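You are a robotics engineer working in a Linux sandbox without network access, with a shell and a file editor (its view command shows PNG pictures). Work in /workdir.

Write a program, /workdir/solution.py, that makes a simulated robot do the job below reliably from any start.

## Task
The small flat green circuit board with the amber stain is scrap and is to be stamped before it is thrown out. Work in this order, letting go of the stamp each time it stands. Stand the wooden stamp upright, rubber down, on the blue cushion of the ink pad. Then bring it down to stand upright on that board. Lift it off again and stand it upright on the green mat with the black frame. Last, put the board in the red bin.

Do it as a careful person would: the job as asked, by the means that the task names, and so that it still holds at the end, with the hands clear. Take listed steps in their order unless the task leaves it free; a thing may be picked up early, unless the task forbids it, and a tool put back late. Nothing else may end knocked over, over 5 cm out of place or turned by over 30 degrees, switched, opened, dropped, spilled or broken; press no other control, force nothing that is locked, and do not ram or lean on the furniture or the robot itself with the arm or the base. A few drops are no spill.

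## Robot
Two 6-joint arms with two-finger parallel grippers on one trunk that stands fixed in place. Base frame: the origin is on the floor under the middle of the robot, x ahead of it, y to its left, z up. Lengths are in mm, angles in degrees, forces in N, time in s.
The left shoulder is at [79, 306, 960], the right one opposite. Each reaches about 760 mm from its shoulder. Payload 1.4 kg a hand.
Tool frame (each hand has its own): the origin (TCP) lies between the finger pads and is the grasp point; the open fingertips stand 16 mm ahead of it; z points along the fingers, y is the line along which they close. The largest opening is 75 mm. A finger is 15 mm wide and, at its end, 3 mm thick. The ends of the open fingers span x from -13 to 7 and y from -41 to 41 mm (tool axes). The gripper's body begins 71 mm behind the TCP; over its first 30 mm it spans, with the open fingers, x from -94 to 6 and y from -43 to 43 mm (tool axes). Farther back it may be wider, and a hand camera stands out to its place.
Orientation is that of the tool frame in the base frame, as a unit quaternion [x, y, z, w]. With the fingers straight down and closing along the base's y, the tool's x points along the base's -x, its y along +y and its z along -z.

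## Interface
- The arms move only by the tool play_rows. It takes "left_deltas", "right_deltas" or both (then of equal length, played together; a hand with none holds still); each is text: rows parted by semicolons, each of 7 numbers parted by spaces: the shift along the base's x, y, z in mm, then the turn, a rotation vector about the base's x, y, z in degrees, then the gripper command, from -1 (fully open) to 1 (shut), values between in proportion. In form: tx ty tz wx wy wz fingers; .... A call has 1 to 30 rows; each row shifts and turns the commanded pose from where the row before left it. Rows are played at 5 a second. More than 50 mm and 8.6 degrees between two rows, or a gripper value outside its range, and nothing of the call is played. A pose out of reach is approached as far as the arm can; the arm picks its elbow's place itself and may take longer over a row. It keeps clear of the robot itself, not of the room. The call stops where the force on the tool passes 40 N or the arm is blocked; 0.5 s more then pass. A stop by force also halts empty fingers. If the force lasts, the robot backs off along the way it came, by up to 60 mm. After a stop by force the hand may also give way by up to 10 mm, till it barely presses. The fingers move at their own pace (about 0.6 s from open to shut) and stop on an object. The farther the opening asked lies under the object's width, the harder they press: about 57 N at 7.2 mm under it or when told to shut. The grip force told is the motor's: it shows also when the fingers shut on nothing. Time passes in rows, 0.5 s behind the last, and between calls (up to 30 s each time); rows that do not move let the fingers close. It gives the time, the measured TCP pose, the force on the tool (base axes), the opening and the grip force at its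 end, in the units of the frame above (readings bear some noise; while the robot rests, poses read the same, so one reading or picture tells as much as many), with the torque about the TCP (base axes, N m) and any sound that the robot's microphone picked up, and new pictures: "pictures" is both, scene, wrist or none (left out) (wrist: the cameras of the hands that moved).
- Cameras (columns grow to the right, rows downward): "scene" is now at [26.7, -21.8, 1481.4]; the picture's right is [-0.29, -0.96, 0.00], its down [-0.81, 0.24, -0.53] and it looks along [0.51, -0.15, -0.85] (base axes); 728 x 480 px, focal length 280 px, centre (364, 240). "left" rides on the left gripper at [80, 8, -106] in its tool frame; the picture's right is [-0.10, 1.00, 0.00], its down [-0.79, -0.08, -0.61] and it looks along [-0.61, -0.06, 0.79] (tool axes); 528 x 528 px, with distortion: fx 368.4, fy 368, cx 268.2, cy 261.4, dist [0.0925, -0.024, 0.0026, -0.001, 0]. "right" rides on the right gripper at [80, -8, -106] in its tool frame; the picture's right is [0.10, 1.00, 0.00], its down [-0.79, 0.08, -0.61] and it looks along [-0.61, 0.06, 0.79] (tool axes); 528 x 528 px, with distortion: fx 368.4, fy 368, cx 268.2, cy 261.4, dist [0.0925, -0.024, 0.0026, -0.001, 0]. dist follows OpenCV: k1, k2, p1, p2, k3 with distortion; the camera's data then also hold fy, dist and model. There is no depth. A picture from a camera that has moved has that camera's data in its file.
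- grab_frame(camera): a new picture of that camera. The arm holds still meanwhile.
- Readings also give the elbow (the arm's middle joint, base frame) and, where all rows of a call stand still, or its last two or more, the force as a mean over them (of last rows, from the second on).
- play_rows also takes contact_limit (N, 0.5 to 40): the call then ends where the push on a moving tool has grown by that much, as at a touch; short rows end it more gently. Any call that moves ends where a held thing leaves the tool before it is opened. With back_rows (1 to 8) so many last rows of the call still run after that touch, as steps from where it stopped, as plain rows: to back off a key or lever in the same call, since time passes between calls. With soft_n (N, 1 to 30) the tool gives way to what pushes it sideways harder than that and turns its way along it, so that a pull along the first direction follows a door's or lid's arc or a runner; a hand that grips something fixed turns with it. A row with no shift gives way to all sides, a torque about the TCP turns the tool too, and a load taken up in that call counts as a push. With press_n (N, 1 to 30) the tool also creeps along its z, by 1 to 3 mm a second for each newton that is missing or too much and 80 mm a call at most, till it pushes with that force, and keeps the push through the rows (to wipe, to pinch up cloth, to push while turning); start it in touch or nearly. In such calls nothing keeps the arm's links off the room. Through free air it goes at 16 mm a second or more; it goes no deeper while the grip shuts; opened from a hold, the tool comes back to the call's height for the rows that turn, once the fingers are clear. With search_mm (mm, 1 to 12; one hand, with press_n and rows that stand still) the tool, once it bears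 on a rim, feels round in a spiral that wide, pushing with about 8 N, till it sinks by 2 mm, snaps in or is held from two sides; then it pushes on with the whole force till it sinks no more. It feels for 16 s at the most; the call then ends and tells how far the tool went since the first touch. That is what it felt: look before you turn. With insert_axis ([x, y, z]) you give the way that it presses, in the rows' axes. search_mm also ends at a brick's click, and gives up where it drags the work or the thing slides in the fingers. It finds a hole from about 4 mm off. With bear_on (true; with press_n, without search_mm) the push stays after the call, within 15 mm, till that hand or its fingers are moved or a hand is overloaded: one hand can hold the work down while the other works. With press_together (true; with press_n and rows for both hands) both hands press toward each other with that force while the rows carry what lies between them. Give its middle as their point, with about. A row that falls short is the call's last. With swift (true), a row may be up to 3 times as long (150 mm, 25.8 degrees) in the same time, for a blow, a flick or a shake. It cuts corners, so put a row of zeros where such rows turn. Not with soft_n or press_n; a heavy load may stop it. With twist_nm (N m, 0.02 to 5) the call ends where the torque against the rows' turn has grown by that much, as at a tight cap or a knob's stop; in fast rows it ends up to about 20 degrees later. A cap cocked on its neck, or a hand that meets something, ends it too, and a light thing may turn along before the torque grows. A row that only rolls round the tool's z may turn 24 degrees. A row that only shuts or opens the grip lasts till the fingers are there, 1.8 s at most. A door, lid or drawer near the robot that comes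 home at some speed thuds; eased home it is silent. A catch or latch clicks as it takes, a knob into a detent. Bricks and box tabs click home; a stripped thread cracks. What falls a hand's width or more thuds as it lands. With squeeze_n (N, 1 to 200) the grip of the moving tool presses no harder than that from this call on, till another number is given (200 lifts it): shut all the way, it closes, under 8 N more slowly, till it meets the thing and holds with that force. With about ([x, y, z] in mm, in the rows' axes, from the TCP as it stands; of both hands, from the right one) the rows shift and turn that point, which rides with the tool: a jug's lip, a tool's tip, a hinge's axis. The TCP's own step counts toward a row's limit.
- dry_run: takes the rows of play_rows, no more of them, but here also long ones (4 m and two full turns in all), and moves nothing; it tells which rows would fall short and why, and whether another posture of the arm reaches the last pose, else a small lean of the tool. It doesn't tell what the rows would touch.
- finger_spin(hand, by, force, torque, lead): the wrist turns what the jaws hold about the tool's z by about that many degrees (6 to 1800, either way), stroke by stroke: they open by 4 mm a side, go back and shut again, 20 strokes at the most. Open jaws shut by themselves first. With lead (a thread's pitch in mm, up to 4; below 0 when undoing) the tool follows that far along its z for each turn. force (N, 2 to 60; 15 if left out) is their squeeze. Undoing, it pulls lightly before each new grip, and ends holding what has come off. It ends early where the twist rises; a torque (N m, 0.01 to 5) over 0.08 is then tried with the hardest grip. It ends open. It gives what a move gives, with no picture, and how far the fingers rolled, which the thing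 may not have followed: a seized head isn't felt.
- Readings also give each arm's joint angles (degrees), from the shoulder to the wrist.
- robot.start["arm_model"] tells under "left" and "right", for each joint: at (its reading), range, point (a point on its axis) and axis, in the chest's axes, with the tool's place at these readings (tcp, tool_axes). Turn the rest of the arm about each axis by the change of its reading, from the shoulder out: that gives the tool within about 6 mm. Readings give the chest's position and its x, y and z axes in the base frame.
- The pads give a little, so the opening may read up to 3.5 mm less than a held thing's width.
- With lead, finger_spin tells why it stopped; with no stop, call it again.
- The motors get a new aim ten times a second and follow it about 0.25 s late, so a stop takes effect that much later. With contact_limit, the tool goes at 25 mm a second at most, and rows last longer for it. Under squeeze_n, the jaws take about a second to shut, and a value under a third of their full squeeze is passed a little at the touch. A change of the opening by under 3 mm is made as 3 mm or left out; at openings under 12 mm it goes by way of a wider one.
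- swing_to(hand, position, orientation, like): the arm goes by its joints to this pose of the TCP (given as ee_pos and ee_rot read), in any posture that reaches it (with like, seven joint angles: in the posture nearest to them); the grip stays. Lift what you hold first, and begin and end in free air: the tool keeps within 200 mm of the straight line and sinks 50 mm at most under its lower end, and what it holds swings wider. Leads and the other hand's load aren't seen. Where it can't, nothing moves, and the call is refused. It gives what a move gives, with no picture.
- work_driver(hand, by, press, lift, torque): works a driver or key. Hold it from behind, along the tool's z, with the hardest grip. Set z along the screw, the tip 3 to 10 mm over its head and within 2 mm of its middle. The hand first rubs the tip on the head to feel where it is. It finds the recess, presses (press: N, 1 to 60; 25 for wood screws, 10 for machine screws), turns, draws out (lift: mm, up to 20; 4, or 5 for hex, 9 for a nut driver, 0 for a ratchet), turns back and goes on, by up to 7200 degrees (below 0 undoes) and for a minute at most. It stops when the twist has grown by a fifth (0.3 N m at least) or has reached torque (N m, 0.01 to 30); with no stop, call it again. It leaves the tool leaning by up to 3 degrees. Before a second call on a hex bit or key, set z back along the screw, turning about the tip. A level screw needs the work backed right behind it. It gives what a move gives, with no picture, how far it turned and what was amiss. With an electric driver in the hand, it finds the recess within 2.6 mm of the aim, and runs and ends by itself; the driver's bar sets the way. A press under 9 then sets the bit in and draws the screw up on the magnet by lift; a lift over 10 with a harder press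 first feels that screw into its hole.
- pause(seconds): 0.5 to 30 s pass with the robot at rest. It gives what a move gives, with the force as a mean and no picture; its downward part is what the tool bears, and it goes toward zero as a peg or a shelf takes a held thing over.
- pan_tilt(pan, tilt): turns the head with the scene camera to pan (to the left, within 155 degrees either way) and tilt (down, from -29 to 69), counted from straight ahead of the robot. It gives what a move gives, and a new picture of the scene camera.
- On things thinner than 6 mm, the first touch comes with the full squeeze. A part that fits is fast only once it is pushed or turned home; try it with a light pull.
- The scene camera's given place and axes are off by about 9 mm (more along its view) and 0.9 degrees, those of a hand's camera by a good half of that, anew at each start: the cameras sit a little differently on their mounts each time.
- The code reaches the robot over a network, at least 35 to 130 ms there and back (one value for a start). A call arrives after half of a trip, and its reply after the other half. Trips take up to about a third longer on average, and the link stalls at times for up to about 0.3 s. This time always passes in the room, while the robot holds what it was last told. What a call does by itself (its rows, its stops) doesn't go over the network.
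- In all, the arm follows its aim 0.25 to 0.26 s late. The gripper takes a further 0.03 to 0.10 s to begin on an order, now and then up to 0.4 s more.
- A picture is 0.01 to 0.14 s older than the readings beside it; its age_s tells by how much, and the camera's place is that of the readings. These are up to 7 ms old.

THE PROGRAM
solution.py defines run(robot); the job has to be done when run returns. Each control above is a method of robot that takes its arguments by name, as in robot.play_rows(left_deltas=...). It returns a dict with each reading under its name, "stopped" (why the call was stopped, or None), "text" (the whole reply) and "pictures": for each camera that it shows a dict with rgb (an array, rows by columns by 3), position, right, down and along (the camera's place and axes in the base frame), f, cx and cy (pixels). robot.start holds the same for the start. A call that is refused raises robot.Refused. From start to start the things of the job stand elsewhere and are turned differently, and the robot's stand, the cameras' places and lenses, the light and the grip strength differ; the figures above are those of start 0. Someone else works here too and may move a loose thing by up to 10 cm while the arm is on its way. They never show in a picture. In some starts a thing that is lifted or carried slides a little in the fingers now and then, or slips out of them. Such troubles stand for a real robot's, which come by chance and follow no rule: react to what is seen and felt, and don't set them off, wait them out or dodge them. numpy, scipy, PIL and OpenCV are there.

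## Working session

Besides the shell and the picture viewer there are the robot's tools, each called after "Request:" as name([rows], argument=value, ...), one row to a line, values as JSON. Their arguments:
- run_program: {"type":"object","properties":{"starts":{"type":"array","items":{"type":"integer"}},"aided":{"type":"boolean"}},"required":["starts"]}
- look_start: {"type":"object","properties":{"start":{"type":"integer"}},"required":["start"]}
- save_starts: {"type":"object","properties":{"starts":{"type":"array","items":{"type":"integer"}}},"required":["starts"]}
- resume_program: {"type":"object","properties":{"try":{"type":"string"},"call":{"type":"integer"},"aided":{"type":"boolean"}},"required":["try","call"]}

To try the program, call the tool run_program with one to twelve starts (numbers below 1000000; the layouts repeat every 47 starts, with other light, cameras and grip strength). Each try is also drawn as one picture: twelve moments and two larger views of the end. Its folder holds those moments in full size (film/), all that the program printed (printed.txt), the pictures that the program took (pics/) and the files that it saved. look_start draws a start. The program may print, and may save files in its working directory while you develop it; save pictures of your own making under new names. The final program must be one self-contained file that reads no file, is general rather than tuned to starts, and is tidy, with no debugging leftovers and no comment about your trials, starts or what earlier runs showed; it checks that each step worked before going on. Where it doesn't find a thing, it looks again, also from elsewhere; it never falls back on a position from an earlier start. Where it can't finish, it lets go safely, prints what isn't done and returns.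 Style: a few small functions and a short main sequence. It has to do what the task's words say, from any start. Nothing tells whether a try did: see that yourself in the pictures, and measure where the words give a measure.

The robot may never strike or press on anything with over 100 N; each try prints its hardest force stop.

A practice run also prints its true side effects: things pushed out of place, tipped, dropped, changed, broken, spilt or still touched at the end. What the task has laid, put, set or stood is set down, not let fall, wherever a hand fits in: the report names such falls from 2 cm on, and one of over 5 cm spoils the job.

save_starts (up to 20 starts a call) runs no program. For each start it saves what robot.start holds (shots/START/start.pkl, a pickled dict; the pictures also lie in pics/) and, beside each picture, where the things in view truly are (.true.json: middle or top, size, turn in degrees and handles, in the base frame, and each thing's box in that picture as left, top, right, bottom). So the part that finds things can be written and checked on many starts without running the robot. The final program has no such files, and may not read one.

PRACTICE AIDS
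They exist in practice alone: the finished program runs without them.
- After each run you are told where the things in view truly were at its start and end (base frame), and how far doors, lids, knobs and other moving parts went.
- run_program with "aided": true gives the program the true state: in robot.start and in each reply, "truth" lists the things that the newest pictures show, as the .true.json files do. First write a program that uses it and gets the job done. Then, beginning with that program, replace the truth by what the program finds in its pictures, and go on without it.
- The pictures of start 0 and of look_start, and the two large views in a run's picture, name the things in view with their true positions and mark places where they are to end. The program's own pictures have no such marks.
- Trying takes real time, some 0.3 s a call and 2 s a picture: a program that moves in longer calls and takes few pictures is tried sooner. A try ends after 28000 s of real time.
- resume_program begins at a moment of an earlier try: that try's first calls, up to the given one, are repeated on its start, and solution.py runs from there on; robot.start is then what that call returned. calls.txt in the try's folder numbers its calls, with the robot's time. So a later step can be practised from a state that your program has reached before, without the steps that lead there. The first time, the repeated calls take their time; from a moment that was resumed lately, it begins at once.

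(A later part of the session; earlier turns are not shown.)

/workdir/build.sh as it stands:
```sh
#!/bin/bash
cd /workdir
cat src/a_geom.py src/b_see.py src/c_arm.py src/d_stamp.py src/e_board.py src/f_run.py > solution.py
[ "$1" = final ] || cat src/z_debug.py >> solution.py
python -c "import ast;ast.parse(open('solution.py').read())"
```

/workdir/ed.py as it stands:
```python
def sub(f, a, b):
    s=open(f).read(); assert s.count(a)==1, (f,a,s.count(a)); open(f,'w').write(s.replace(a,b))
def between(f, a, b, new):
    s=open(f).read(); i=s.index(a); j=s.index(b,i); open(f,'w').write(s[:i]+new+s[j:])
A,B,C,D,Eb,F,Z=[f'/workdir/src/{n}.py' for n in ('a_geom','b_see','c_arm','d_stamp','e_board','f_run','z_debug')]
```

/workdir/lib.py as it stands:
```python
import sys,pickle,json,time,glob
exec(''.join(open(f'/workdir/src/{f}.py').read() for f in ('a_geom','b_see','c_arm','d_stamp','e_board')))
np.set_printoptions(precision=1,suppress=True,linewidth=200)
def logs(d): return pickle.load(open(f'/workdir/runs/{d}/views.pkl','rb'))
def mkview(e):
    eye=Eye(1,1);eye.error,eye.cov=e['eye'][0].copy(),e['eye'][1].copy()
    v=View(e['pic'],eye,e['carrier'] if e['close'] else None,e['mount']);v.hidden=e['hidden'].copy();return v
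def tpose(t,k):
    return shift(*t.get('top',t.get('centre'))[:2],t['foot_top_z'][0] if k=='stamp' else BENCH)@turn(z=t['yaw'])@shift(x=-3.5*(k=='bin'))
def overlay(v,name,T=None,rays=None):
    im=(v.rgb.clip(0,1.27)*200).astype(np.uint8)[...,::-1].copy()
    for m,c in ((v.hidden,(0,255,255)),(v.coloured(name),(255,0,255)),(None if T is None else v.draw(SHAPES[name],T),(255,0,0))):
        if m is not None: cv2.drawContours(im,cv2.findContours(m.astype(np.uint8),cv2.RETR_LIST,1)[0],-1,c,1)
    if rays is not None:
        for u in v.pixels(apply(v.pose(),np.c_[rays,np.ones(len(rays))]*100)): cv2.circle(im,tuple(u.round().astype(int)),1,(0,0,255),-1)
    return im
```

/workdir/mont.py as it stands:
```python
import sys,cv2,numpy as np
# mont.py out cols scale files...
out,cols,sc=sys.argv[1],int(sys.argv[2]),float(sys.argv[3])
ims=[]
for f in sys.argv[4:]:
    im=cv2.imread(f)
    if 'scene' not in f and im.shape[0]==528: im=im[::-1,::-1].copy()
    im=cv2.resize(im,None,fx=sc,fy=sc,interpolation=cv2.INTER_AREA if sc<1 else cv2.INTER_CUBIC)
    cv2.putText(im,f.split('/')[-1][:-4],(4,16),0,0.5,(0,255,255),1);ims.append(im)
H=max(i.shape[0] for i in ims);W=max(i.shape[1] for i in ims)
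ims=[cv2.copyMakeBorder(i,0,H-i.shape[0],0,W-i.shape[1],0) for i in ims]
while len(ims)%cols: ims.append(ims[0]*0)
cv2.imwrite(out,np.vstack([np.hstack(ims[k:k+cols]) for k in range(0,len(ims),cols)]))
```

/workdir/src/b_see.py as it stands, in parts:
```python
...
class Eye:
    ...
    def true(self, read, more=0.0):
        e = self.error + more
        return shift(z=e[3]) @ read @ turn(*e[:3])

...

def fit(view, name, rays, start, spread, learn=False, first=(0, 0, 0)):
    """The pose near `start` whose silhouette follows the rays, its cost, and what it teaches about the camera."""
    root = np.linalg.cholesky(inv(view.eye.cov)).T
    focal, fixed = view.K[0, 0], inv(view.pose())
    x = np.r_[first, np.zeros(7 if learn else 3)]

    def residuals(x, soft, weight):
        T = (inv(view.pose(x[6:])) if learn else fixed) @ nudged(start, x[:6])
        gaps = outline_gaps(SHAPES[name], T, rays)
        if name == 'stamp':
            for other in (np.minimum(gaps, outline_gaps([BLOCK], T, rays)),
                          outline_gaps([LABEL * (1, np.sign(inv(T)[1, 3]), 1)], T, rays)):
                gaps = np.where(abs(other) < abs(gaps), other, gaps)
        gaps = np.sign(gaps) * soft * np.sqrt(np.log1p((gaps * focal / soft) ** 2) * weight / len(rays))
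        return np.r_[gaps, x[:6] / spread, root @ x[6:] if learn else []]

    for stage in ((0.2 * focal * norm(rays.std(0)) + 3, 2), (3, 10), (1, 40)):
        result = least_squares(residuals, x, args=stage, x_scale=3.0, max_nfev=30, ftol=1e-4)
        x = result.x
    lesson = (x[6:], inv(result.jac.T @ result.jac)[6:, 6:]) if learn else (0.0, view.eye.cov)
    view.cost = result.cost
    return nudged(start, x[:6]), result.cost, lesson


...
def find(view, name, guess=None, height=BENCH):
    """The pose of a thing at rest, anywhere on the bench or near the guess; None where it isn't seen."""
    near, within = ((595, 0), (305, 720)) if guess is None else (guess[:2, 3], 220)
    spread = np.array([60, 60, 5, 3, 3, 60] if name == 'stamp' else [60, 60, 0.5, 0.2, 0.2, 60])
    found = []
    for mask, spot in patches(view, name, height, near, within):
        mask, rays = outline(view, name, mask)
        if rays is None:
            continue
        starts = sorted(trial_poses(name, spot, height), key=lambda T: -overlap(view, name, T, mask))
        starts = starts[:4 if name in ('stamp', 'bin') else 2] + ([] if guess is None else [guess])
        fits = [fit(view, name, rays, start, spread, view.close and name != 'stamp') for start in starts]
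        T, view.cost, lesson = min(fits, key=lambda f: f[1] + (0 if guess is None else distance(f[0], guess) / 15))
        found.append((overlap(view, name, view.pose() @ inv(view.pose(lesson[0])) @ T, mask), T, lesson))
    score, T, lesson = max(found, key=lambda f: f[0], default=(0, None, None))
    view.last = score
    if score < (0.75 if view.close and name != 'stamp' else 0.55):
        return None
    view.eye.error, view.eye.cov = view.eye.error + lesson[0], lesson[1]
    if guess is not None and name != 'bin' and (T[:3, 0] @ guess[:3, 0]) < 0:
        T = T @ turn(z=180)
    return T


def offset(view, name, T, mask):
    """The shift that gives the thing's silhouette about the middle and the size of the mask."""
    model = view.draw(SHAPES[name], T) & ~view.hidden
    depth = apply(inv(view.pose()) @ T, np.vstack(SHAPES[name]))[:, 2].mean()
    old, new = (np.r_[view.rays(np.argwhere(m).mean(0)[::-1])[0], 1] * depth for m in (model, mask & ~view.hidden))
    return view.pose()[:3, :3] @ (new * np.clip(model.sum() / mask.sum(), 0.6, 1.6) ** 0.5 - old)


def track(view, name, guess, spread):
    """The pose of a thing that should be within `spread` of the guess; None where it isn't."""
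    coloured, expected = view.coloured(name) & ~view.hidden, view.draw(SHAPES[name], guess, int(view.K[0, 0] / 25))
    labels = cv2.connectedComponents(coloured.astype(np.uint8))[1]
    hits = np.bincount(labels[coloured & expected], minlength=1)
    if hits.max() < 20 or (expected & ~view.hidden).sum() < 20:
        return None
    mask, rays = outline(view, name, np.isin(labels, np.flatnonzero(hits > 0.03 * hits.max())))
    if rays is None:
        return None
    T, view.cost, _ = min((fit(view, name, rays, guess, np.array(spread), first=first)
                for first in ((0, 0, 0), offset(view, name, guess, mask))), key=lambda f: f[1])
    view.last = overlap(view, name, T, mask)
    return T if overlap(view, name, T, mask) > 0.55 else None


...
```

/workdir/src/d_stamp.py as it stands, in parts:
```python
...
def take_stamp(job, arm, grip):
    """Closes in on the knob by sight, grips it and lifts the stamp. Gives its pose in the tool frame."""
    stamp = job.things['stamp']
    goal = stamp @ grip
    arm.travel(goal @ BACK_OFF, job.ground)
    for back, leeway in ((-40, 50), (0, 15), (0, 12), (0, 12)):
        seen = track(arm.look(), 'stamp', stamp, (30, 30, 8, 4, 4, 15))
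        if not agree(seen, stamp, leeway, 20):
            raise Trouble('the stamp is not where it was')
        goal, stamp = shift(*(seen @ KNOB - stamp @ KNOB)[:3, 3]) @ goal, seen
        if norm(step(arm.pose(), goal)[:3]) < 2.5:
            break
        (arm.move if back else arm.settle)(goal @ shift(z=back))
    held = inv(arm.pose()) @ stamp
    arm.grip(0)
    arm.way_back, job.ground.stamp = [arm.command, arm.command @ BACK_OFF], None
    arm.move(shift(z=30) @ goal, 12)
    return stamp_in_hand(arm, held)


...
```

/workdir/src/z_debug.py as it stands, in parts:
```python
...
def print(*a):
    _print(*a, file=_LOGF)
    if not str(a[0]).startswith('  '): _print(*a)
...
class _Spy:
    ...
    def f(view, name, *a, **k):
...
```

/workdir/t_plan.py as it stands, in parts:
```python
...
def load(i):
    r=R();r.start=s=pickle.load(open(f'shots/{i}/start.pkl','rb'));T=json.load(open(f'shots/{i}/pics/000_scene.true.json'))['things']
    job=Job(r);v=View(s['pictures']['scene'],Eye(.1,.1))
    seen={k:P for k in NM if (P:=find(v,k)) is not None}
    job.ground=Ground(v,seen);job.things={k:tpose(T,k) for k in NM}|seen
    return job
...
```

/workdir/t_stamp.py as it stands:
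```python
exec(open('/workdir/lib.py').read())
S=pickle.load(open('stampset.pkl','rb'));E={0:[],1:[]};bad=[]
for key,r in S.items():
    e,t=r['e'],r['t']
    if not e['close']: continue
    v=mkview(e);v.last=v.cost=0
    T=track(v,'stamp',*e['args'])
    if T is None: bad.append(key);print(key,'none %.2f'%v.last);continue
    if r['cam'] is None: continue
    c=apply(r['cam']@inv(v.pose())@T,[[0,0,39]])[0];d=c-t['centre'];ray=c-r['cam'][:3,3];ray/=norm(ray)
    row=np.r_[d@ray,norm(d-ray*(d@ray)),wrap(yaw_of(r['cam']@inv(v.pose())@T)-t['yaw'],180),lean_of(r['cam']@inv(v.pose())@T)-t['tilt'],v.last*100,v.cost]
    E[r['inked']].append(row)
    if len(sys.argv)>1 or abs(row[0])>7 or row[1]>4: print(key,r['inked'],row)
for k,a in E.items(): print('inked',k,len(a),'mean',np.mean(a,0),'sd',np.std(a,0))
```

View /workdir/v/a.png

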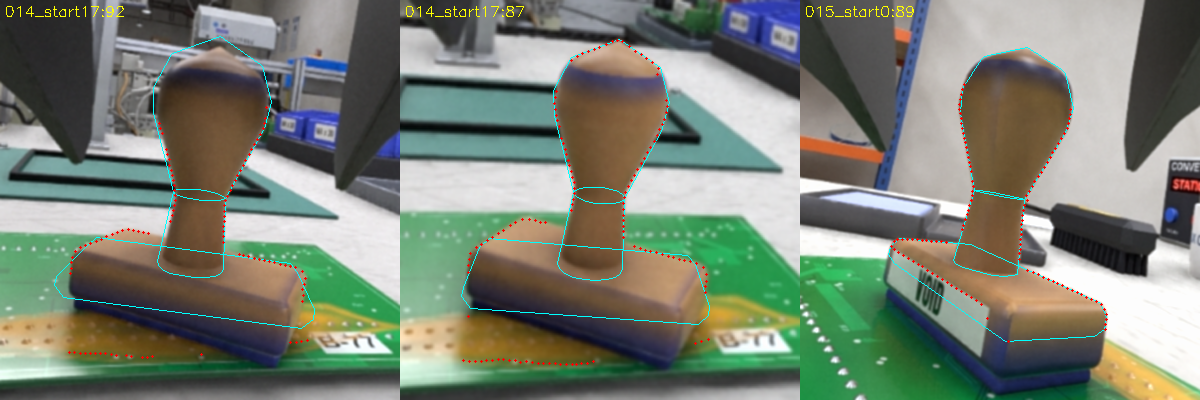

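```bash
cd /workdir && grep -h -E "stands|goal|heights|in hand" runs/015_start*/log.txt | cut -c1-150 | tr '\n' ';'
```

```text
  goal [444.1  40.9 901.1] touched at 3.1732296628117638;  stands cushion spare 9.3;  goal [ 463.  -156.3  881.4] touched at -1.2786486491230562;  stands board spare 23.3;  goal [ 705.4 -196.1  889.7] touched at 0.12408275336906627;  stands mat spare -867.4;  goal [511.2 167.2 899.3] touched at 0.8177078788044128;  stands cushion spare 12.6;  goal [484.5 -91.2 889.7] touched at 0.4643743954736692;  stands board spare 20.2;  goal [693.9 -99.5 888.9] touched at 1.6073589317525148;  goal [692.7 -96.7 888.6] touched at 0.4980932689626343;  stands mat spare 23.1;  162 find bin hand ov 0.99 [ 482.6 -479.2  885. ] yaw 100 lean 0.0 err [6.  0.2] 1 true z 885.0 tilt 0 [-0.4  2.2 -2.6 -0.6];  board plan: here 142709161698.63 there 0.1 0.23 inside 159 goal 34.0 0.0 -40.0;  board plan: here 237.2 there 0.11 0.03 inside 73 goal 34.0 0.0 0.0;  board plan: here 0.14 there 0.08 0.09 inside 39 goal 34.0 30.0 0.0;  in hand [-4.6 -1.   6.9 -1.8 -1.2 -0.7];  211 find bin hand ov 0.98 [ 472.8 -486.1  885. ] yaw 97 lean 0.0 err [-3.7 -6.7] -2 true z 885.0 tilt 0 [ 1.2  1.2 -2.8  6.9];  213 track bin hand ov 0.99 [ 476.2 -488.   885. ] yaw 97 lean 0.5 err [-0.3 -8.5] -2 true z 885.0 tilt 0 [ 1.2  1.2 -2.8  6.9];  heights -1.9792857548062557 -0.013721000173404718;  goal [378.2  74.2 895. ] touched at 2.6043489201035754;  stands cushion spare 10.2;  goal [ 483.  -181.1  888.1] touched at 0.16103901356495953;  stands board spare 25.0;  goal [ 691.  -201.1  886.5] touched at -0.1977276012501079;  goal [411.5  74.9 899.2] touched at 0.5985232756595451;  stands cushion spare 6.3;  goal [ 544.6 -124.7  889.4] touched at -0.1906458981355854;  stands board spare 18.9;  goal [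 696.3 -193.5  889.4] touched at 2.086635018734569;  goal [ 697.  -200.2  888.6] touched at 1.3444831977600415;
```

```bash
cd /workdir && python - <<'E'
from ed import *
sub(B,"learn=False, first=(0, 0, 0)):","learn=False, first=(0, 0, 0), rough=0.2):")
sub(B,"((0.2 * focal","((rough * focal")
between(B,"    T, view.cost, _ = min((fit(","    view.last","""    fits = [fit(view, name, rays, guess, np.array(spread), first=first, rough=rough)
            for first, rough in product(((0, 0, 0), offset(view, name, guess, mask)), (0, 0.2))]
    T, view.cost, _ = min(fits, key=lambda f: f[1])
""")
sub(D,"(30, 30, 8, 4, 4, 15)","(30, 30, 8, 4, 4, 8)")
E
python t_stamp.py 1 | awk -F'[][]' '/inked|none/{print;next}{split($2,a," "); if (a[3]>5||a[3]<-5||a[6]>16||a[1]>7||a[1]<-7) print}' | head -20; ./build.sh
```

```text
('014_start0', 81, 'track') True [ 8.1  2.6 -0.7  2.3 94.1  6.8]
('014_start0', 83, 'track') True [ 7.9  2.9 -1.   3.2 93.6  5.1]
('014_start17', 83, 'track') True [-1.   1.8  1.2  0.6 81.8 20.4]
('014_start17', 87, 'track') True [-6.3  3.  24.4  2.4 73.3 21. ]
('014_start17', 89, 'track') True [-4.3  2.9 26.7  3.  72.4 20.8]
('014_start17', 92, 'track') True [-9.8  1.5 18.4  0.7 64.4 28.1]
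('012_start45', 21, 'find') False [ 2.5  0.1  0.1  0.2 85.9 16.8]
inked 0 16 mean [ 0.5  1.6  0.7 -0.9 87.4  7.7] sd [1.5 1.  0.9 1.2 2.4 3.6]
inked 1 69 mean [ 1.7  1.8  1.7  1.1 90.3  6.1] sd [2.8 0.9 4.8 0.9 5.8 4.9]
```

Request:
run_program(starts=[0,2,3,9,17,30,45,46], aided=true)

```text
start 0: the program ran to its end; ended at 311 s after 188 calls; force stops 0; side effects: none; picture: runs/016_start0/film.png
truly, at the start (base frame, mm): rubber stamp middle [509.0, 148.0, 924.0], turned -29.0 degrees; ink pad top [441.0, 44.0, 899.0], turned -103.0 degrees; freshly soldered board middle [457.0, -162.0, 887.0], turned 110.0 degrees; cleaning jig middle [690.0, -200.0, 889.0], turned -90.0 degrees; red reject bin middle [434.0, -469.0, 907.0], turned 87.0 degrees; route card middle [620.0, 250.0, 886.0], turned -90.0 degrees; grey screw dish middle [660.0, -430.0, 892.0], turned -90.0 degrees; ink pad middle [476.0, 36.0, 893.0], turned -103.0 degrees; hexagon socket middle [655.0, -531.0, 916.0], turned to 0.0 degrees (shut 0.0, open 360.0); driver spindle middle [655.0, -555.0, 916.0], slid to -0.0 (shut 0.0, open 8.0); antistatic brush middle [597.0, 30.0, 902.0], turned -80.0 degrees
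truly, at the end (base frame, mm): rubber stamp middle [694.0, -200.0, 927.0], turned -120.0 degrees; ink pad top [441.0, 44.0, 899.0], turned -103.0 degrees; freshly soldered board middle [436.0, -487.0, 924.0], turned 91.0 degrees; cleaning jig middle [690.0, -200.0, 889.0], turned -90.0 degrees; red reject bin middle [440.0, -488.0, 907.0], turned 91.0 degrees
truly, parts that move: hexagon socket turns from 0 (shut) to 360 (open) degrees: 0 at the start, 0 to 0 on the way, 0 at the end; driver spindle slides from 0 (shut) to 8 (open) mm: -0 at the start, -0 to -0 on the way, -0 at the end; conveyor main switch turns from -45 (shut) to 45 (open) degrees: 45 at the start, 45 to 45 on the way, 45 at the end; green send button slides from 0 (shut) to 4 (open) mm: -0 at the start, -0 to -0 on the way, -0 at the end; feed rate dial turns from -45 (shut) to 45 (open) degrees: -45 at the start, -45 to -45 on the way, -45 at the end; bowl feeder switch turns from -12 (shut) to 12 (open) degrees: -12 at the start, -12 to -12 on the way, -12 at the end; red stop button slides from 0 (shut) to 4 (open) mm: -0 at the start, -0 to -0 on the way, -0 at the end; blue return button slides from 0 (shut) to 4 (open) mm: -0 at the start, -0 to -0 on the way, -0 at the end
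in bin True
Done.
end t 311.2 calls 188 cpu 38

start 2: the program ran to its end; ended at 242 s after 136 calls; force stops 0; side effects: none; picture: runs/016_start2/film.png
truly, at the start (base frame, mm): rubber stamp middle [655.0, 135.0, 924.0], turned 57.0 degrees; ink pad top [535.0, -34.0, 899.0], turned -92.0 degrees; freshly soldered board middle [531.0, -200.0, 887.0], turned -58.0 degrees; cleaning jig middle [790.0, -200.0, 889.0], turned -90.0 degrees; red reject bin middle [576.0, -465.0, 907.0], turned -177.0 degrees; ink pad middle [571.0, -35.0, 893.0], turned -92.0 degrees; route card middle [720.0, 250.0, 886.0], turned -90.0 degrees
truly, at the end (base frame, mm): rubber stamp middle [535.0, -198.0, 929.0], turned 123.0 degrees; ink pad top [535.0, -34.0, 899.0], turned -92.0 degrees; freshly soldered board middle [531.0, -200.0, 887.0], turned -58.0 degrees; cleaning jig middle [790.0, -200.0, 889.0], turned -90.0 degrees; red reject bin top [577.0, -465.0, 888.0], turned -177.0 degrees; red reject bin middle [576.0, -465.0, 907.0], turned -177.0 degrees
truly, parts that move: conveyor main switch turns from -45 (shut) to 45 (open) degrees: 45 at the start, 45 to 45 on the way, 45 at the end; feed rate dial turns from -45 (shut) to 45 (open) degrees: -45 at the start, -45 to -45 on the way, -45 at the end; green send button slides from 0 (shut) to 4 (open) mm: -0 at the start, -0 to -0 on the way, -0 at the end; bowl feeder switch turns from -12 (shut) to 12 (open) degrees: -12 at the start, -12 to -12 on the way, -12 at the end; hexagon socket turns from 0 (shut) to 360 (open) degrees: 0 at the start, 0 to 0 on the way, 0 at the end; driver spindle slides from 0 (shut) to 8 (open) mm: -0 at the start, -0 to -0 on the way, -0 at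 the end
Setback: the stamp does not stand upright on the cushion.
Setback: the cushion is not where it was.
Setback: no grip takes the stamp to the mat.
Setback: no grip takes the stamp to the mat.
Setback: no grip takes the stamp to the mat.
Setback: no grip takes the stamp to the mat.
Setback: no grip takes the stamp to the mat.
Not done: stand the stamp on the mat; put the board in the bin.
end t 242.4 calls 128 cpu 49

start 3: the program ran to its end; ended at 298 s after 180 calls; force stops 0; side effects: none; picture: runs/016_start3/film.png
truly, at the start (base frame, mm): rubber stamp middle [487.0, 275.0, 924.0], turned -106.0 degrees; ink pad top [408.0, 70.0, 899.0], turned -111.0 degrees; freshly soldered board middle [540.0, -124.0, 887.0], turned 73.0 degrees; cleaning jig middle [690.0, -200.0, 889.0], turned -90.0 degrees; red reject bin top [481.0, -442.0, 888.0], turned 2.0 degrees; red reject bin middle [482.0, -442.0, 907.0], turned 2.0 degrees; route card middle [620.0, 250.0, 886.0], turned -90.0 degrees; ink pad middle [442.0, 57.0, 893.0], turned -111.0 degrees; grey screw dish middle [660.0, -430.0, 892.0], turned -90.0 degrees; hexagon socket middle [655.0, -531.0, 916.0], turned to 0.0 degrees (shut 0.0, open 360.0); driver spindle middle [655.0, -555.0, 916.0], slid to -0.0 (shut 0.0, open 8.0); antistatic brush middle [640.0, 76.0, 902.0], turned -80.0 degrees
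truly, at the end (base frame, mm): rubber stamp middle [695.0, -199.0, 927.0], turned -160.0 degrees; ink pad top [408.0, 70.0, 899.0], turned -111.0 degrees; freshly soldered board middle [481.0, -445.0, 924.0], turned -3.0 degrees; cleaning jig middle [690.0, -200.0, 889.0], turned -90.0 degrees; red reject bin middle [496.0, -452.0, 907.0], turned 2.0 degrees
truly, parts that move: hexagon socket turns from 0 (shut) to 360 (open) degrees: 0 at the start, 0 to 0 on the way, 0 at the end; driver spindle slides from 0 (shut) to 8 (open) mm: -0 at the start, -0 to -0 on the way, -0 at the end; blue return button slides from 0 (shut) to 4 (open) mm: -0 at the start, -0 to -0 on the way, -0 at the end; red stop button slides from 0 (shut) to 4 (open) mm: -0 at the start, -0 to -0 on the way, -0 at the end; conveyor main switch turns from -45 (shut) to 45 (open) degrees: 45 at the start, 45 to 45 on the way, 45 at the end; green send button slides from 0 (shut) to 4 (open) mm: -0 at the start, -0 to -0 on the way, -0 at the end; bowl feeder switch turns from -12 (shut) to 12 (open) degrees: -12 at the start, -12 to -12 on the way, -12 at the end; feed rate dial turns from -45 (shut) to 45 (open) degrees: -45 at the start, -45 to -45 on the way, -45 at the end
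in bin True
Done.
end t 297.7 calls 180 cpu 45

start 9: the program ran to its end; ended at 223 s after 109 calls; force stops 0; side effects: none; picture: runs/016_start9/film.png
truly, at the start (base frame, mm): rubber stamp middle [623.0, 206.0, 924.0], turned 48.0 degrees; ink pad top [527.0, 40.0, 899.0], turned -57.0 degrees; freshly soldered board middle [524.0, -199.0, 887.0], turned 83.0 degrees; cleaning jig middle [790.0, -200.0, 889.0], turned -90.0 degrees; red reject bin middle [551.0, -445.0, 907.0], turned -157.0 degrees; ink pad middle [558.0, 60.0, 893.0], turned -57.0 degrees; route card middle [720.0, 250.0, 886.0], turned -90.0 degrees
truly, at the end (base frame, mm): rubber stamp middle [528.0, -201.0, 929.0], turned 82.0 degrees; ink pad top [528.0, 40.0, 899.0], turned -57.0 degrees; freshly soldered board middle [524.0, -199.0, 887.0], turned 83.0 degrees; cleaning jig middle [790.0, -200.0, 889.0], turned -90.0 degrees; red reject bin top [552.0, -444.0, 888.0], turned -157.0 degrees; red reject bin middle [551.0, -445.0, 907.0], turned -157.0 degrees
truly, parts that move: conveyor main switch turns from -45 (shut) to 45 (open) degrees: 45 at the start, 45 to 45 on the way, 45 at the end; feed rate dial turns from -45 (shut) to 45 (open) degrees: -45 at the start, -45 to -45 on the way, -45 at the end; red stop button slides from 0 (shut) to 4 (open) mm: -0 at the start, -0 to -0 on the way, -0 at the end; green send button slides from 0 (shut) to 4 (open) mm: -0 at the start, -0 to -0 on the way, -0 at the end; blue return button slides from 0 (shut) to 4 (open) mm: -0 at the start, -0 to -0 on the way, -0 at the end; hexagon socket turns from 0 (shut) to 360 (open) degrees: 0 at the start, 0 to 0 on the way, 0 at the end; driver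 spindle slides from 0 (shut) to 8 (open) mm: -0 at the start, -0 to -0 on the way, -0 at the end; bowl feeder switch turns from -12 (shut) to 12 (open) degrees: -12 at the start, -12 to -12 on the way, -12 at the end
Setback: the cushion is not where it was.
Setback: no grip takes the stamp to the mat.
Setback: no grip takes the stamp to the mat.
Setback: no grip takes the stamp to the mat.
Setback: no grip takes the stamp to the mat.
Setback: no grip takes the stamp to the mat.
Not done: stand the stamp on the mat; put the board in the bin.
end t 222.9 calls 109 cpu 40

start 17: the program ran to its end; ended at 330 s after 192 calls; force stops 0; side effects: none; picture: runs/016_start17/film.png
truly, at the start (base frame, mm): rubber stamp middle [493.0, 205.0, 924.0], turned 8.0 degrees; ink pad top [373.0, 60.0, 899.0], turned -113.0 degrees; freshly soldered board middle [479.0, -188.0, 887.0], turned -89.0 degrees; cleaning jig middle [690.0, -200.0, 889.0], turned -90.0 degrees; red reject bin middle [411.0, -501.0, 907.0], turned 175.0 degrees; ink pad middle [406.0, 46.0, 893.0], turned -113.0 degrees; route card middle [620.0, 250.0, 886.0], turned -90.0 degrees; antistatic brush middle [577.0, 30.0, 902.0], turned -80.0 degrees; grey screw dish middle [660.0, -430.0, 892.0], turned -90.0 degrees; hexagon socket middle [655.0, -531.0, 916.0], turned to 0.0 degrees (shut 0.0, open 360.0); driver spindle middle [655.0, -555.0, 916.0], slid to -0.0 (shut 0.0, open 8.0)
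truly, at the end (base frame, mm): rubber stamp middle [703.0, -197.0, 927.0], turned 100.0 degrees; ink pad top [373.0, 60.0, 899.0], turned -113.0 degrees; freshly soldered board middle [422.0, -510.0, 924.0], turned 172.0 degrees; cleaning jig middle [690.0, -200.0, 889.0], turned -90.0 degrees; red reject bin middle [424.0, -515.0, 907.0], turned 172.0 degrees
truly, parts that move: hexagon socket turns from 0 (shut) to 360 (open) degrees: 0 at the start, 0 to 0 on the way, 0 at the end; driver spindle slides from 0 (shut) to 8 (open) mm: -0 at the start, -0 to -0 on the way, -0 at the end; conveyor main switch turns from -45 (shut) to 45 (open) degrees: 45 at the start, 45 to 45 on the way, 45 at the end; red stop button slides from 0 (shut) to 4 (open) mm: -0 at the start, -0 to -0 on the way, -0 at the end; blue return button slides from 0 (shut) to 4 (open) mm: -0 at the start, -0 to -0 on the way, -0 at the end; green send button slides from 0 (shut) to 4 (open) mm: -0 at the start, -0 to -0 on the way, -0 at the end; bowl feeder switch turns from -12 (shut) to 12 (open) degrees: -12 at the start, -12 to -12 on the way, -12 at the end; feed rate dial turns from -45 (shut) to 45 (open) degrees: -45 at the start, -45 to -45 on the way, -45 at the end
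Setback: the mat is not where it was.
in bin True
Done.
end t 329.6 calls 192 cpu 51

start 30: the program ran to its end; ended at 360 s after 199 calls; force stops 0; side effects: none; picture: runs/016_start30/film.png
truly, at the start (base frame, mm): rubber stamp middle [496.0, 276.0, 924.0], turned 104.0 degrees; ink pad top [392.0, 148.0, 899.0], turned -172.0 degrees; freshly soldered board middle [486.0, -52.0, 887.0], turned -169.0 degrees; cleaning jig middle [690.0, -50.0, 889.0], turned -90.0 degrees; red reject bin top [475.0, -211.0, 888.0], turned -90.0 degrees; red reject bin middle [475.0, -213.0, 907.0], turned -90.0 degrees; ink pad middle [397.0, 112.0, 893.0], turned -172.0 degrees; route card middle [620.0, 400.0, 886.0], turned -90.0 degrees; antistatic brush middle [585.0, 180.0, 902.0], turned -80.0 degrees; hexagon socket middle [655.0, -381.0, 916.0], turned to 0.0 degrees (shut 0.0, open 360.0); driver spindle middle [655.0, -405.0, 916.0], slid to -0.0 (shut 0.0, open 8.0); grey screw dish middle [660.0, -280.0, 892.0], turned -90.0 degrees; amber standoff driver middle [673.0, -520.0, 913.0], turned -180.0 degrees
truly, at the end (base frame, mm): rubber stamp middle [710.0, -38.0, 930.0], turned 12.0 degrees; ink pad top [392.0, 148.0, 899.0], turned -172.0 degrees; freshly soldered board middle [488.0, -202.0, 924.0], turned -91.0 degrees; cleaning jig middle [690.0, -50.0, 889.0], turned -90.0 degrees; red reject bin top [491.0, -198.0, 888.0], turned -91.0 degrees
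truly, parts that move: hexagon socket turns from 0 (shut) to 360 (open) degrees: 0 at the start, 0 to 0 on the way, 0 at the end; driver spindle slides from 0 (shut) to 8 (open) mm: -0 at the start, -0 to -0 on the way, -0 at the end; conveyor main switch turns from -45 (shut) to 45 (open) degrees: 45 at the start, 45 to 45 on the way, 45 at the end; bowl feeder switch turns from -12 (shut) to 12 (open) degrees: -12 at the start, -12 to -12 on the way, -12 at the end; feed rate dial turns from -45 (shut) to 45 (open) degrees: -45 at the start, -45 to -45 on the way, -45 at the end; red stop button slides from 0 (shut) to 4 (open) mm: -0 at the start, -0 to -0 on the way, -0 at the end; blue return button slides from 0 (shut) to 4 (open) mm: -0 at the start, -0 to -0 on the way, -0 at the end; green send button slides from 0 (shut) to 4 (open) mm: -0 at the start, -0 to -0 on the way, -0 at the end
Setback: the cushion is not where it was.
Setback: the board is not where it was.
in bin True
Done.
end t 360.5 calls 199 cpu 60

start 45: the program ran to its end; ended at 183 s after 87 calls; force stops 0; side effects: none; picture: runs/016_start45/film.png
truly, at the start (base frame, mm): rubber stamp middle [452.0, 480.0, 924.0], turned -111.0 degrees; ink pad top [553.0, 487.0, 899.0], turned 178.0 degrees; freshly soldered board middle [494.0, 99.0, 887.0], turned 113.0 degrees; cleaning jig middle [790.0, 100.0, 889.0], turned -90.0 degrees; red reject bin top [530.0, -144.0, 888.0], turned 79.0 degrees; red reject bin middle [530.0, -143.0, 907.0], turned 79.0 degrees; ink pad middle [552.0, 451.0, 893.0], turned 178.0 degrees; driver spindle middle [755.0, -255.0, 916.0], slid to -0.0 (shut 0.0, open 8.0)
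truly, at the end (base frame, mm): rubber stamp middle [499.0, 97.0, 929.0], turned 114.0 degrees; ink pad top [553.0, 487.0, 899.0], turned 178.0 degrees; freshly soldered board middle [494.0, 99.0, 887.0], turned 113.0 degrees; cleaning jig middle [790.0, 100.0, 889.0], turned -90.0 degrees; red reject bin top [530.0, -144.0, 888.0], turned 79.0 degrees; ink pad middle [552.0, 451.0, 893.0], turned 178.0 degrees
truly, parts that move: driver spindle slides from 0 (shut) to 8 (open) mm: -0 at the start, -0 to -0 on the way, -0 at the end; conveyor main switch turns from -45 (shut) to 45 (open) degrees: 45 at the start, 45 to 45 on the way, 45 at the end; green send button slides from 0 (shut) to 4 (open) mm: -0 at the start, -0 to -0 on the way, -0 at the end; red stop button slides from 0 (shut) to 4 (open) mm: -0 at the start, -0 to -0 on the way, -0 at the end; blue return button slides from 0 (shut) to 4 (open) mm: -0 at the start, -0 to -0 on the way, -0 at the end; bowl feeder switch turns from -12 (shut) to 12 (open) degrees: -12 at the start, -12 to -12 on the way, -12 at the end; feed rate dial turns from -45 (shut) to 45 (open) degrees: -45 at the start, -45 to -45 on the way, -45 at the end; hexagon socket turns from 0 (shut) to 360 (open) degrees: 0 at the start, 0 to 0 on the way, 0 at the end
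Setback: no grip takes the stamp to the mat.
Setback: no grip takes the stamp to the mat.
Setback: no grip takes the stamp to the mat.
Setback: no grip takes the stamp to the mat.
Setback: no grip takes the stamp to the mat.
Not done: stand the stamp on the mat; put the board in the bin.
end t 183.2 calls 87 cpu 52

start 46: the program ran to its end; ended at 220 s after 108 calls; force stops 0; side effects: none; picture: runs/016_start46/film.png
truly, at the start (base frame, mm): rubber stamp middle [499.0, 314.0, 924.0], turned -17.0 degrees; ink pad top [579.0, 75.0, 899.0], turned -3.0 degrees; freshly soldered board middle [580.0, -124.0, 887.0], turned 128.0 degrees; cleaning jig middle [740.0, -50.0, 889.0], turned -90.0 degrees; red reject bin middle [484.0, -388.0, 907.0], turned 161.0 degrees; ink pad middle [581.0, 111.0, 893.0], turned -3.0 degrees; route card middle [670.0, 400.0, 886.0], turned -90.0 degrees; grey screw dish middle [710.0, -280.0, 892.0], turned -90.0 degrees; hexagon socket middle [705.0, -381.0, 916.0], turned to 0.0 degrees (shut 0.0, open 360.0); driver spindle middle [705.0, -405.0, 916.0], slid to -0.0 (shut 0.0, open 8.0); antistatic brush middle [690.0, 135.0, 902.0], turned -80.0 degrees
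truly, at the end (base frame, mm): rubber stamp middle [498.0, 305.0, 924.0], turned -16.0 degrees; ink pad top [579.0, 75.0, 899.0], turned -3.0 degrees; freshly soldered board middle [580.0, -124.0, 887.0], turned 128.0 degrees; cleaning jig middle [740.0, -50.0, 889.0], turned -90.0 degrees; red reject bin top [485.0, -388.0, 888.0], turned 161.0 degrees; red reject bin middle [484.0, -388.0, 907.0], turned 161.0 degrees
truly, parts that move: hexagon socket turns from 0 (shut) to 360 (open) degrees: 0 at the start, 0 to 0 on the way, 0 at the end; driver spindle slides from 0 (shut) to 8 (open) mm: -0 at the start, -0 to -0 on the way, -0 at the end; feed rate dial turns from -45 (shut) to 45 (open) degrees: -45 at the start, -45 to -45 on the way, -45 at the end; bowl feeder switch turns from -12 (shut) to 12 (open) degrees: -12 at the start, -12 to -12 on the way, -12 at the end; conveyor main switch turns from -45 (shut) to 45 (open) degrees: 45 at the start, 45 to 45 on the way, 45 at the end; green send button slides from 0 (shut) to 4 (open) mm: -0 at the start, -0 to -0 on the way, -0 at the end; red stop button slides from 0 (shut) to 4 (open) mm: -0 at the start, -0 to -0 on the way, -0 at the end; blue return button slides from 0 (shut) to 4 (open) mm: -0 at the start, -0 to -0 on the way, -0 at the end
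Setback: the cushion is not where it was.
Setback: the cushion is not where it was.
Setback: the cushion is not where it was.
Setback: the cushion is not where it was.
Setback: the cushion is not where it was.
Not done: stand the stamp on the cushion; stand the stamp on the board; stand the stamp on the mat; put the board in the bin.
end t 219.8 calls 108 cpu 33
```

```bash
cd /workdir && grep -B1 "Setback: the .* not where" runs/016_start*/log.txt | grep -v Setback | grep -v '^--' | cut -c1-110; grep -h "plan mat" runs/016_start*/log.txt | uniq | tr '\n' ';'
```

```text
runs/016_start17/log.txt-  88 find mat hand ov 0.71  [-0.9  1.9  0.4 -5.8]
runs/016_start2/log.txt-  57 find cushion hand ov 0.00  [ 0.4 -1.9  1.3  3. ]
runs/016_start30/log.txt-  28 find cushion hand ov 0.00  [-1.5  2.5  1.7 -1.3]
runs/016_start30/log.txt-  141 find board hand ov 0.99 [424.8 -27.5 885. ] yaw 16 lean 0.0 err [0.8 3.5] 1 tru
runs/016_start46/log.txt-  23 find cushion hand ov 0.00  [ 0.1  1.9 -0.6 -0. ]
runs/016_start46/log.txt-  42 find cushion hand ov 0.00  [ 0.1  1.9 -0.6 -0. ]
runs/016_start46/log.txt-  61 find cushion hand ov 0.00  [ 0.1  1.9 -0.6 -0. ]
runs/016_start46/log.txt-  82 find cushion hand ov 0.14  [ 0.1  1.9 -0.6 -0. ]
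runs/016_start46/log.txt-  102 find cushion hand ov 0.00  [ 0.1  1.9 -0.6 -0. ]
runs/016_start9/log.txt-  23 find cushion hand ov 0.00  [-0.4  0.2  0.1  1.3]
  plan mat right 0.41 tilt 60;  plan mat right 0.17 tilt 55;  plan mat right 1.82 tilt 70;  plan mat right 1.77 tilt 70;  plan mat right 1.82 tilt 70;  plan mat right 1.77 tilt 70;  plan mat right 0.39 tilt 60;  plan mat right 0.79 tilt 65;  plan mat left 7.07 tilt 70;  plan mat left 7.05 tilt 70;  plan mat left 7.07 tilt 70;  plan mat left 7.09 tilt 70;  plan mat right 1.91 tilt 70;  plan mat right 1.92 tilt 70;
```

```bash
cd /workdir && python mont.py v/a.png 3 0.8 runs/016_start17/dbg/088_mat*.jpg runs/016_start2/dbg/057_cu*.jpg runs/016_start30/dbg/028_cu*.jpg runs/016_start46/dbg/023_cu*.jpg runs/016_start9/dbg/023_cu*.jpg runs/016_start30/dbg/141_b*.jpg; grep -B12 "Setback: the board" runs/016_start30/log.txt | cut -c1-160
```

```text
  133 find stamp head ov 0.77 [725.1 -23.1 883.7] yaw 8 lean 1.3 err [14.6 15.6] -4 true z 888.0 tilt 5 
  133 track stamp head ov 0.77 [722.6 -23.3 886.4] yaw 9 lean 2.1 err [11.6 15.7] -3 true z 888.0 tilt 5 
   > 134 follow travel inspect [ 422.6 -207.5 1013.9] lag [-0.9 -2.9 -0.  -0.  -0.5 -0.6] F [-5.1 -2.  -2.1] w 74.5
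  135 find bin hand ov 0.98 [ 478.5 -204.6  884.8] yaw -89 lean 0.0 err [3.5 4.9] 1 true z 885.0 tilt 0 [ 1.  -0.1 -6.1  0.6]
   > 136 follow travel inspect [ 443.2  -69.6 1016.1] lag [ 0.1 -1.4  0.6  0.2 -0.2 -0.7] F [-5.6 -2.9 -2.3] w 74.5
  137 find board hand ov 0.99 [484.6 -46.  884.9] yaw 12 lean 0.0 err [-1.4  6. ] 1 true z 885.0 tilt 0 [ 0.6  0.6 -6.1  0.8]
  edge 1 327.5
  board plan: here 32025852279.26 there 0.16 0.16 inside 157 goal 38.0 0.0 30.0
   > 138 follow travel slide_board [478.7 -47.8 950.7] lag [-1.9 -1.8  1.9 -0.   0.2  0.2] F [-3.5 -3.2 -1.6] w 74.5
   > 139 follow move settle [480.9 -45.9 940.1] lag [ 0.3  0.1  6.3  0.3 -0.3  0.2] F [0.8 1.5 1.2] w 74.5
   > 140 follow move settle [480.5 -46.2 933.5] lag [ 0.2 -0.1  5.3  0.6 -0.2  0.1] F [-0.4 -1.3  0.8] w 74.5
  141 find board hand ov 0.99 [424.8 -27.5 885. ] yaw 16 lean 0.0 err [0.8 3.5] 1 true z 885.0 tilt 0 [ 0.8  0.1 -6.3 -0.2]
Setback: the board is not where it was.
```

View /workdir/v/a.png

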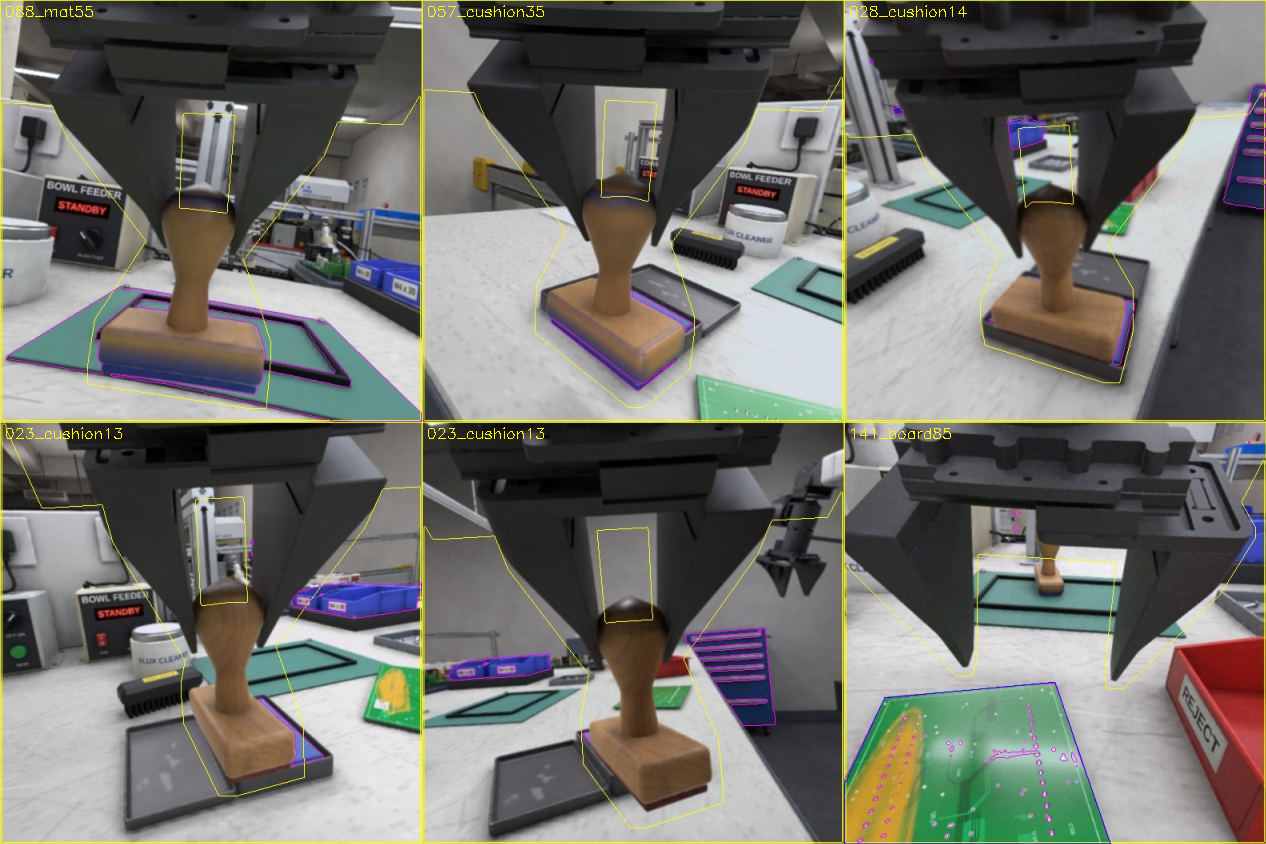

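```bash
cd /workdir && python - <<'E'
import json,glob,collections,numpy as np
t=json.load(open(glob.glob('shots/45/**/*scene*.true.json',recursive=True)[0]))
t=t if isinstance(t,list) else t.get('things',t)
for x in t:
    if 'jig' in x['name'] or 'goal' in x['name'] or 'stamp' in x['name']: print(x)
c=collections.defaultdict(list)
for s in range(47):
    t=json.load(open(glob.glob(f'shots/{s}/**/*scene*.true.json',recursive=True)[0]))
    t=t if isinstance(t,list) else t.get('things',t)
    for x in t:
        if 'jig' in x['name'] and 'centre' in x: c[tuple(x['centre'][:2])].append(s)
for k,v in sorted(c.items()): print(k,round(np.hypot(k[0]-60,300-abs(k[1]))),v)
E
cat t_plan.py; ls runs/016_start45/film
```

```text
{'name': 'rubber stamp', 'centre': [452.0, 480.0, 924.0], 'size': [62.0, 32.0, 78.0], 'yaw': -111.0, 'tilt': 0, 'foot_top_z': [885.0, 963.0], 'handles': [[452.0, 480.0, 946.0]], 'box': [242, 185, 268, 217]}
{'name': 'cleaning jig', 'centre': [790.0, 100.0, 889.0], 'size': [240.0, 180.0, 8.0], 'yaw': -90.0, 'tilt': 0, 'foot_top_z': [885.0, 894.0], 'box': [385, 132, 481, 189]}
(690.0, -300.0) 630 [5]
(690.0, -200.0) 638 [0, 3, 4, 17, 19, 28, 31, 37, 41]
(690.0, -150.0) 648 [16, 23, 29]
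(690.0, -100.0) 661 [1, 6, 10, 12, 13, 14, 15, 18, 20, 21, 22, 24, 25, 26, 27, 33, 36, 38, 39]
(690.0, -50.0) 678 [11, 30, 42]
(690.0, 0.0) 698 [32]
(690.0, 100.0) 661 [7, 40, 44]
(740.0, -250.0) 682 [8, 34, 35, 43]
(740.0, -50.0) 724 [46]
(790.0, -200.0) 737 [2, 9]
(790.0, 100.0) 757 [45]
import sys,pickle,json,time
exec(''.join(open(f'src/{f}.py').read() for f in ('a_geom','b_see','c_arm','d_stamp','e_board')))
np.set_printoptions(precision=1,suppress=True,linewidth=200)
NM={'mat':'cleaning jig','board':'freshly soldered board','cushion':'ink pad','bin':'red reject bin','stamp':'rubber stamp'}
def tpose(T,k):
    t=[t for t in T if t['name']==NM[k] and ('top' in t)==(k=='cushion')]
    if not t: return None
    t=t[0];return shift(*t.get('top',t.get('centre'))[:2],BENCH)@turn(z=t['yaw'])@shift(x=-3.5*(k=='bin'))
class R: pass
def load(i):
    r=R();r.start=s=pickle.load(open(f'shots/{i}/start.pkl','rb'));T=json.load(open(f'shots/{i}/pics/000_scene.true.json'))['things']
    job=Job(r);v=View(s['pictures']['scene'],Eye(.1,.1))
    seen={k:P for k in NM if (P:=find(v,k)) is not None}
    job.ground=Ground(v,seen);job.things={k:tpose(T,k) for k in NM}|seen
    return job
if __name__=='__main__':
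  _p=print
  for i in range(int(sys.argv[1]),47,2):
    job=load(i);job.ground.stamp=None;st=job.things['stamp'];out=[];t0=time.time()
    print=lambda *a:out.append(' '.join(map(str,a[2:])))
    for name in SURFACES:
        try: arm,grip=plan_stamp(job.arms,job.ground,st,name,job.things[name])
        except Trouble as e: break
        pl,m=places_on(name);st=job.things[name]@pl[(reach_risk(arm,job.ground,job.things[name]@pl@grip)+m).argmin()]
    _p(i,' | '.join(out),'%.1fs'%(time.time()-t0))
00_0s.png
01_14s.png
02_37s.png
03_52s.png
04_69s.png
05_89s.png
06_107s.png
07_129s.png
08_144s.png
09_153s.png
10_164s.png
11_183s.png
```

```bash
cd /workdir && sed -n '/plan mat/,/stands mat/p' runs/016_start30/log.txt | cut -c1-150 | tail -26; grep -h "mat hand" runs/016_start{0,3,17}/log.txt | cut -c1-150
```

```text
   > 110 follow move settle [494.2 -51.9 952.9] lag [ 0.  -0.3  0.7  0.1  0.   0.1] F [-0.4 -0.5  0.6] w 74.9
   > 111 follow move settle [493.3 -51.7 952. ] lag [ 0.8  0.2  0.9  0.1 -0.1  0.3] F [1.1 1.1 1.6] w 74.9
  112 track stamp hand ov 0.81 [491.3 -46.5 894.6] yaw 8 lean 3.2 err [2.3 7.3] -3 true z 890.0 tilt 0 
   > 113 grip take_stamp stand_stamp [493.5 -52.2 952.2] lag [ 1.  -0.3  1.1  0.2 -0.2 -0.1] F [-0.4 -0.3  0.4] w 28.7
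   > 114 follow move take_stamp [490.  -52.7 968.8] lag [ -2.2  -3.2 -12.8  -0.7   1.3  -0. ] F [ 0.3 -0.9 -4. ] w 28.7
  115 track stamp hand ov 0.80 [486.7 -48.3 911.4] yaw 9 lean 4.4 err [3.2 7.1] -2 true z 905.0 tilt 2 
   > 116 follow travel approach [578.4 -15.7 980.4] lag [-4.7 -1.5 -0.1  0.1  0.3 -0.1] F [-5.8 -2.6 -1.2] w 28.7
  117 find mat hand ov 0.92 [713.4 -34.5 884.8] yaw 91 lean 0.1 err [23.4 15.5] 1 true z 885.0 tilt 0 [ 2.1 -0.4 -6.1  2.2]
   > 118 follow travel approach [711.7 -34.6 975.1] lag [-3.   0.4 -3.9 -0.3  0.5 -0.1] F [-12.5  -5.   -3.1] w 28.7
  119 track mat hand ov 0.96 [718.2 -37.2 889.8] yaw 91 lean 0.8 err [28.2 12.8] 1 true z 885.0 tilt 0 [ 2.1 -0.4 -6.1  2.2]
   > 120 follow move settle [715.8 -34.6 965.9] lag [-2.4  2.8 -3.2 -0.1  0.9 -0.1] F [3.6 1.7 0.7] w 28.7
   > 121 follow move settle [719.3 -38.8 959.4] lag [ -1.    1.1 -12.5  -0.6   1.3  -0.1] F [6.2 2.8 0. ] w 28.7
   > 122 follow move settle [717.8 -38.7 963. ] lag [ -1.5  -0.1 -17.6  -0.8   1.9  -0.2] F [-3.2 -0.2 -1.8] w 28.7
   > 123 follow move settle [718.9 -37.3 967.8] lag [ -0.8   0.1 -18.2  -0.9   1.8   0.1] F [ 0.2 -0.6 -2.2] w 28.7
  124 track stamp hand ov 0.82 [720.5 -36.6 911.3] yaw 10 lean 1.0 err [6.9 3.7] -1 true z 902.0 tilt 1 
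   > 125 follow move touch_down [717.7 -37.  960.2] lag [ -0.5   1.  -16.1  -0.8   1.8  -0.3] F [10.   4.1 -0.1] w 28.7
   > 126 follow move touch_down [718.6 -36.9 958.8] lag [ 0.4  1.1 -9.5 -0.4  1.1 -0.3] F [7.9 3.8 1. ] w 28.7
   > 127 follow move touch_down [719.2 -36.7 958.5] lag [ 1.   1.3 -5.8 -0.2  0.4 -0.1] F [7.  3.3 0.2] w 28.7
  goal [718.2 -37.2 892.8] touched at 9.126343112357631
   > 128 follow relax set_stamp [718.8 -36.2 957.9] lag [-0.4  0.5 -0.6 -0.1 -0.  -0.1] F [-4.9 -2.1 -1. ] w 28.7
   > 129 grip set_stamp stand_stamp [719.2 -36.4 960.5] lag [ 0.   0.3  2.   0.  -0.2  0. ] F [-1.3 -0.3  0.4] w 74.5
   > 130 follow move set_stamp [647.5 -50.9 979.1] lag [  1.8  -1.2 -10.1  -0.6   1.1   0.1] F [5.9 2.  0.5] w 74.5
   > 131 follow travel park [ 189.9 -528.8 1075.8] lag [-0.1  1.2 -2.  -0.2 -0.2  0. ] F [ 0.4  2.6 -3.2] w 74.5
  132 find stamp head ov 0.75 [726.9 -22.7 883.5] yaw 11 lean 1.9 err [15.7 15.7] -1 true z 888.0 tilt 5 
  132 track stamp head ov 0.76 [724.8 -22.8 886.3] yaw 11 lean 3.4 err [12.6 15.8] -1 true z 888.0 tilt 5 
  stands mat spare -2.8
  103 find mat hand ov 0.97 [ 703.5 -194.3  884.9] yaw 91 lean 0.0 err [13.5  5.7] 1 true z 885.0 tilt 0 [-0.2 -3.6  4.  15.8]
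  105 track mat hand ov 0.99 [ 706.5 -195.8  886.6] yaw 91 lean 0.5 err [16.5  4.2] 1 true z 885.0 tilt 0 [-0.2 -3.6  4.  15.8]
  92 find mat hand ov 0.96 [ 696.9 -199.4  884.9] yaw 90 lean 0.1 err [6.9 0.6] 0 true z 885.0 tilt 0 [ 0.7 -0.1 -2.7  2.7]
  94 track mat hand ov 0.97 [ 696.  -198.4  884.9] yaw 90 lean 0.3 err [6.  1.6] 0 true z 885.0 tilt 0 [ 0.7 -0.1 -2.7  2.7]
  88 find mat hand ov 0.71  [-0.9  1.9  0.4 -5.8]
  107 find mat hand ov 0.79 [ 692.5 -196.9  884.8] yaw 90 lean 0.2 err [2.5 3.1] 0 true z 885.0 tilt 0 [ -0.5   3.2  -1.1 -11.3]
  109 track mat hand ov 0.97 [ 694.  -198.2  885.4] yaw 91 lean 0.1 err [4.  1.8] 1 true z 885.0 tilt 0 [ -0.5   3.2  -1.1 -11.3]
```

```bash
cd /workdir && python t_crop2.py 016_start30:117:mat 016_start17:88:mat 016_start17:107:mat 016_start30:119:mat 016_start0:103:mat 016_start3:92:mat
```

```text
(no output)
```

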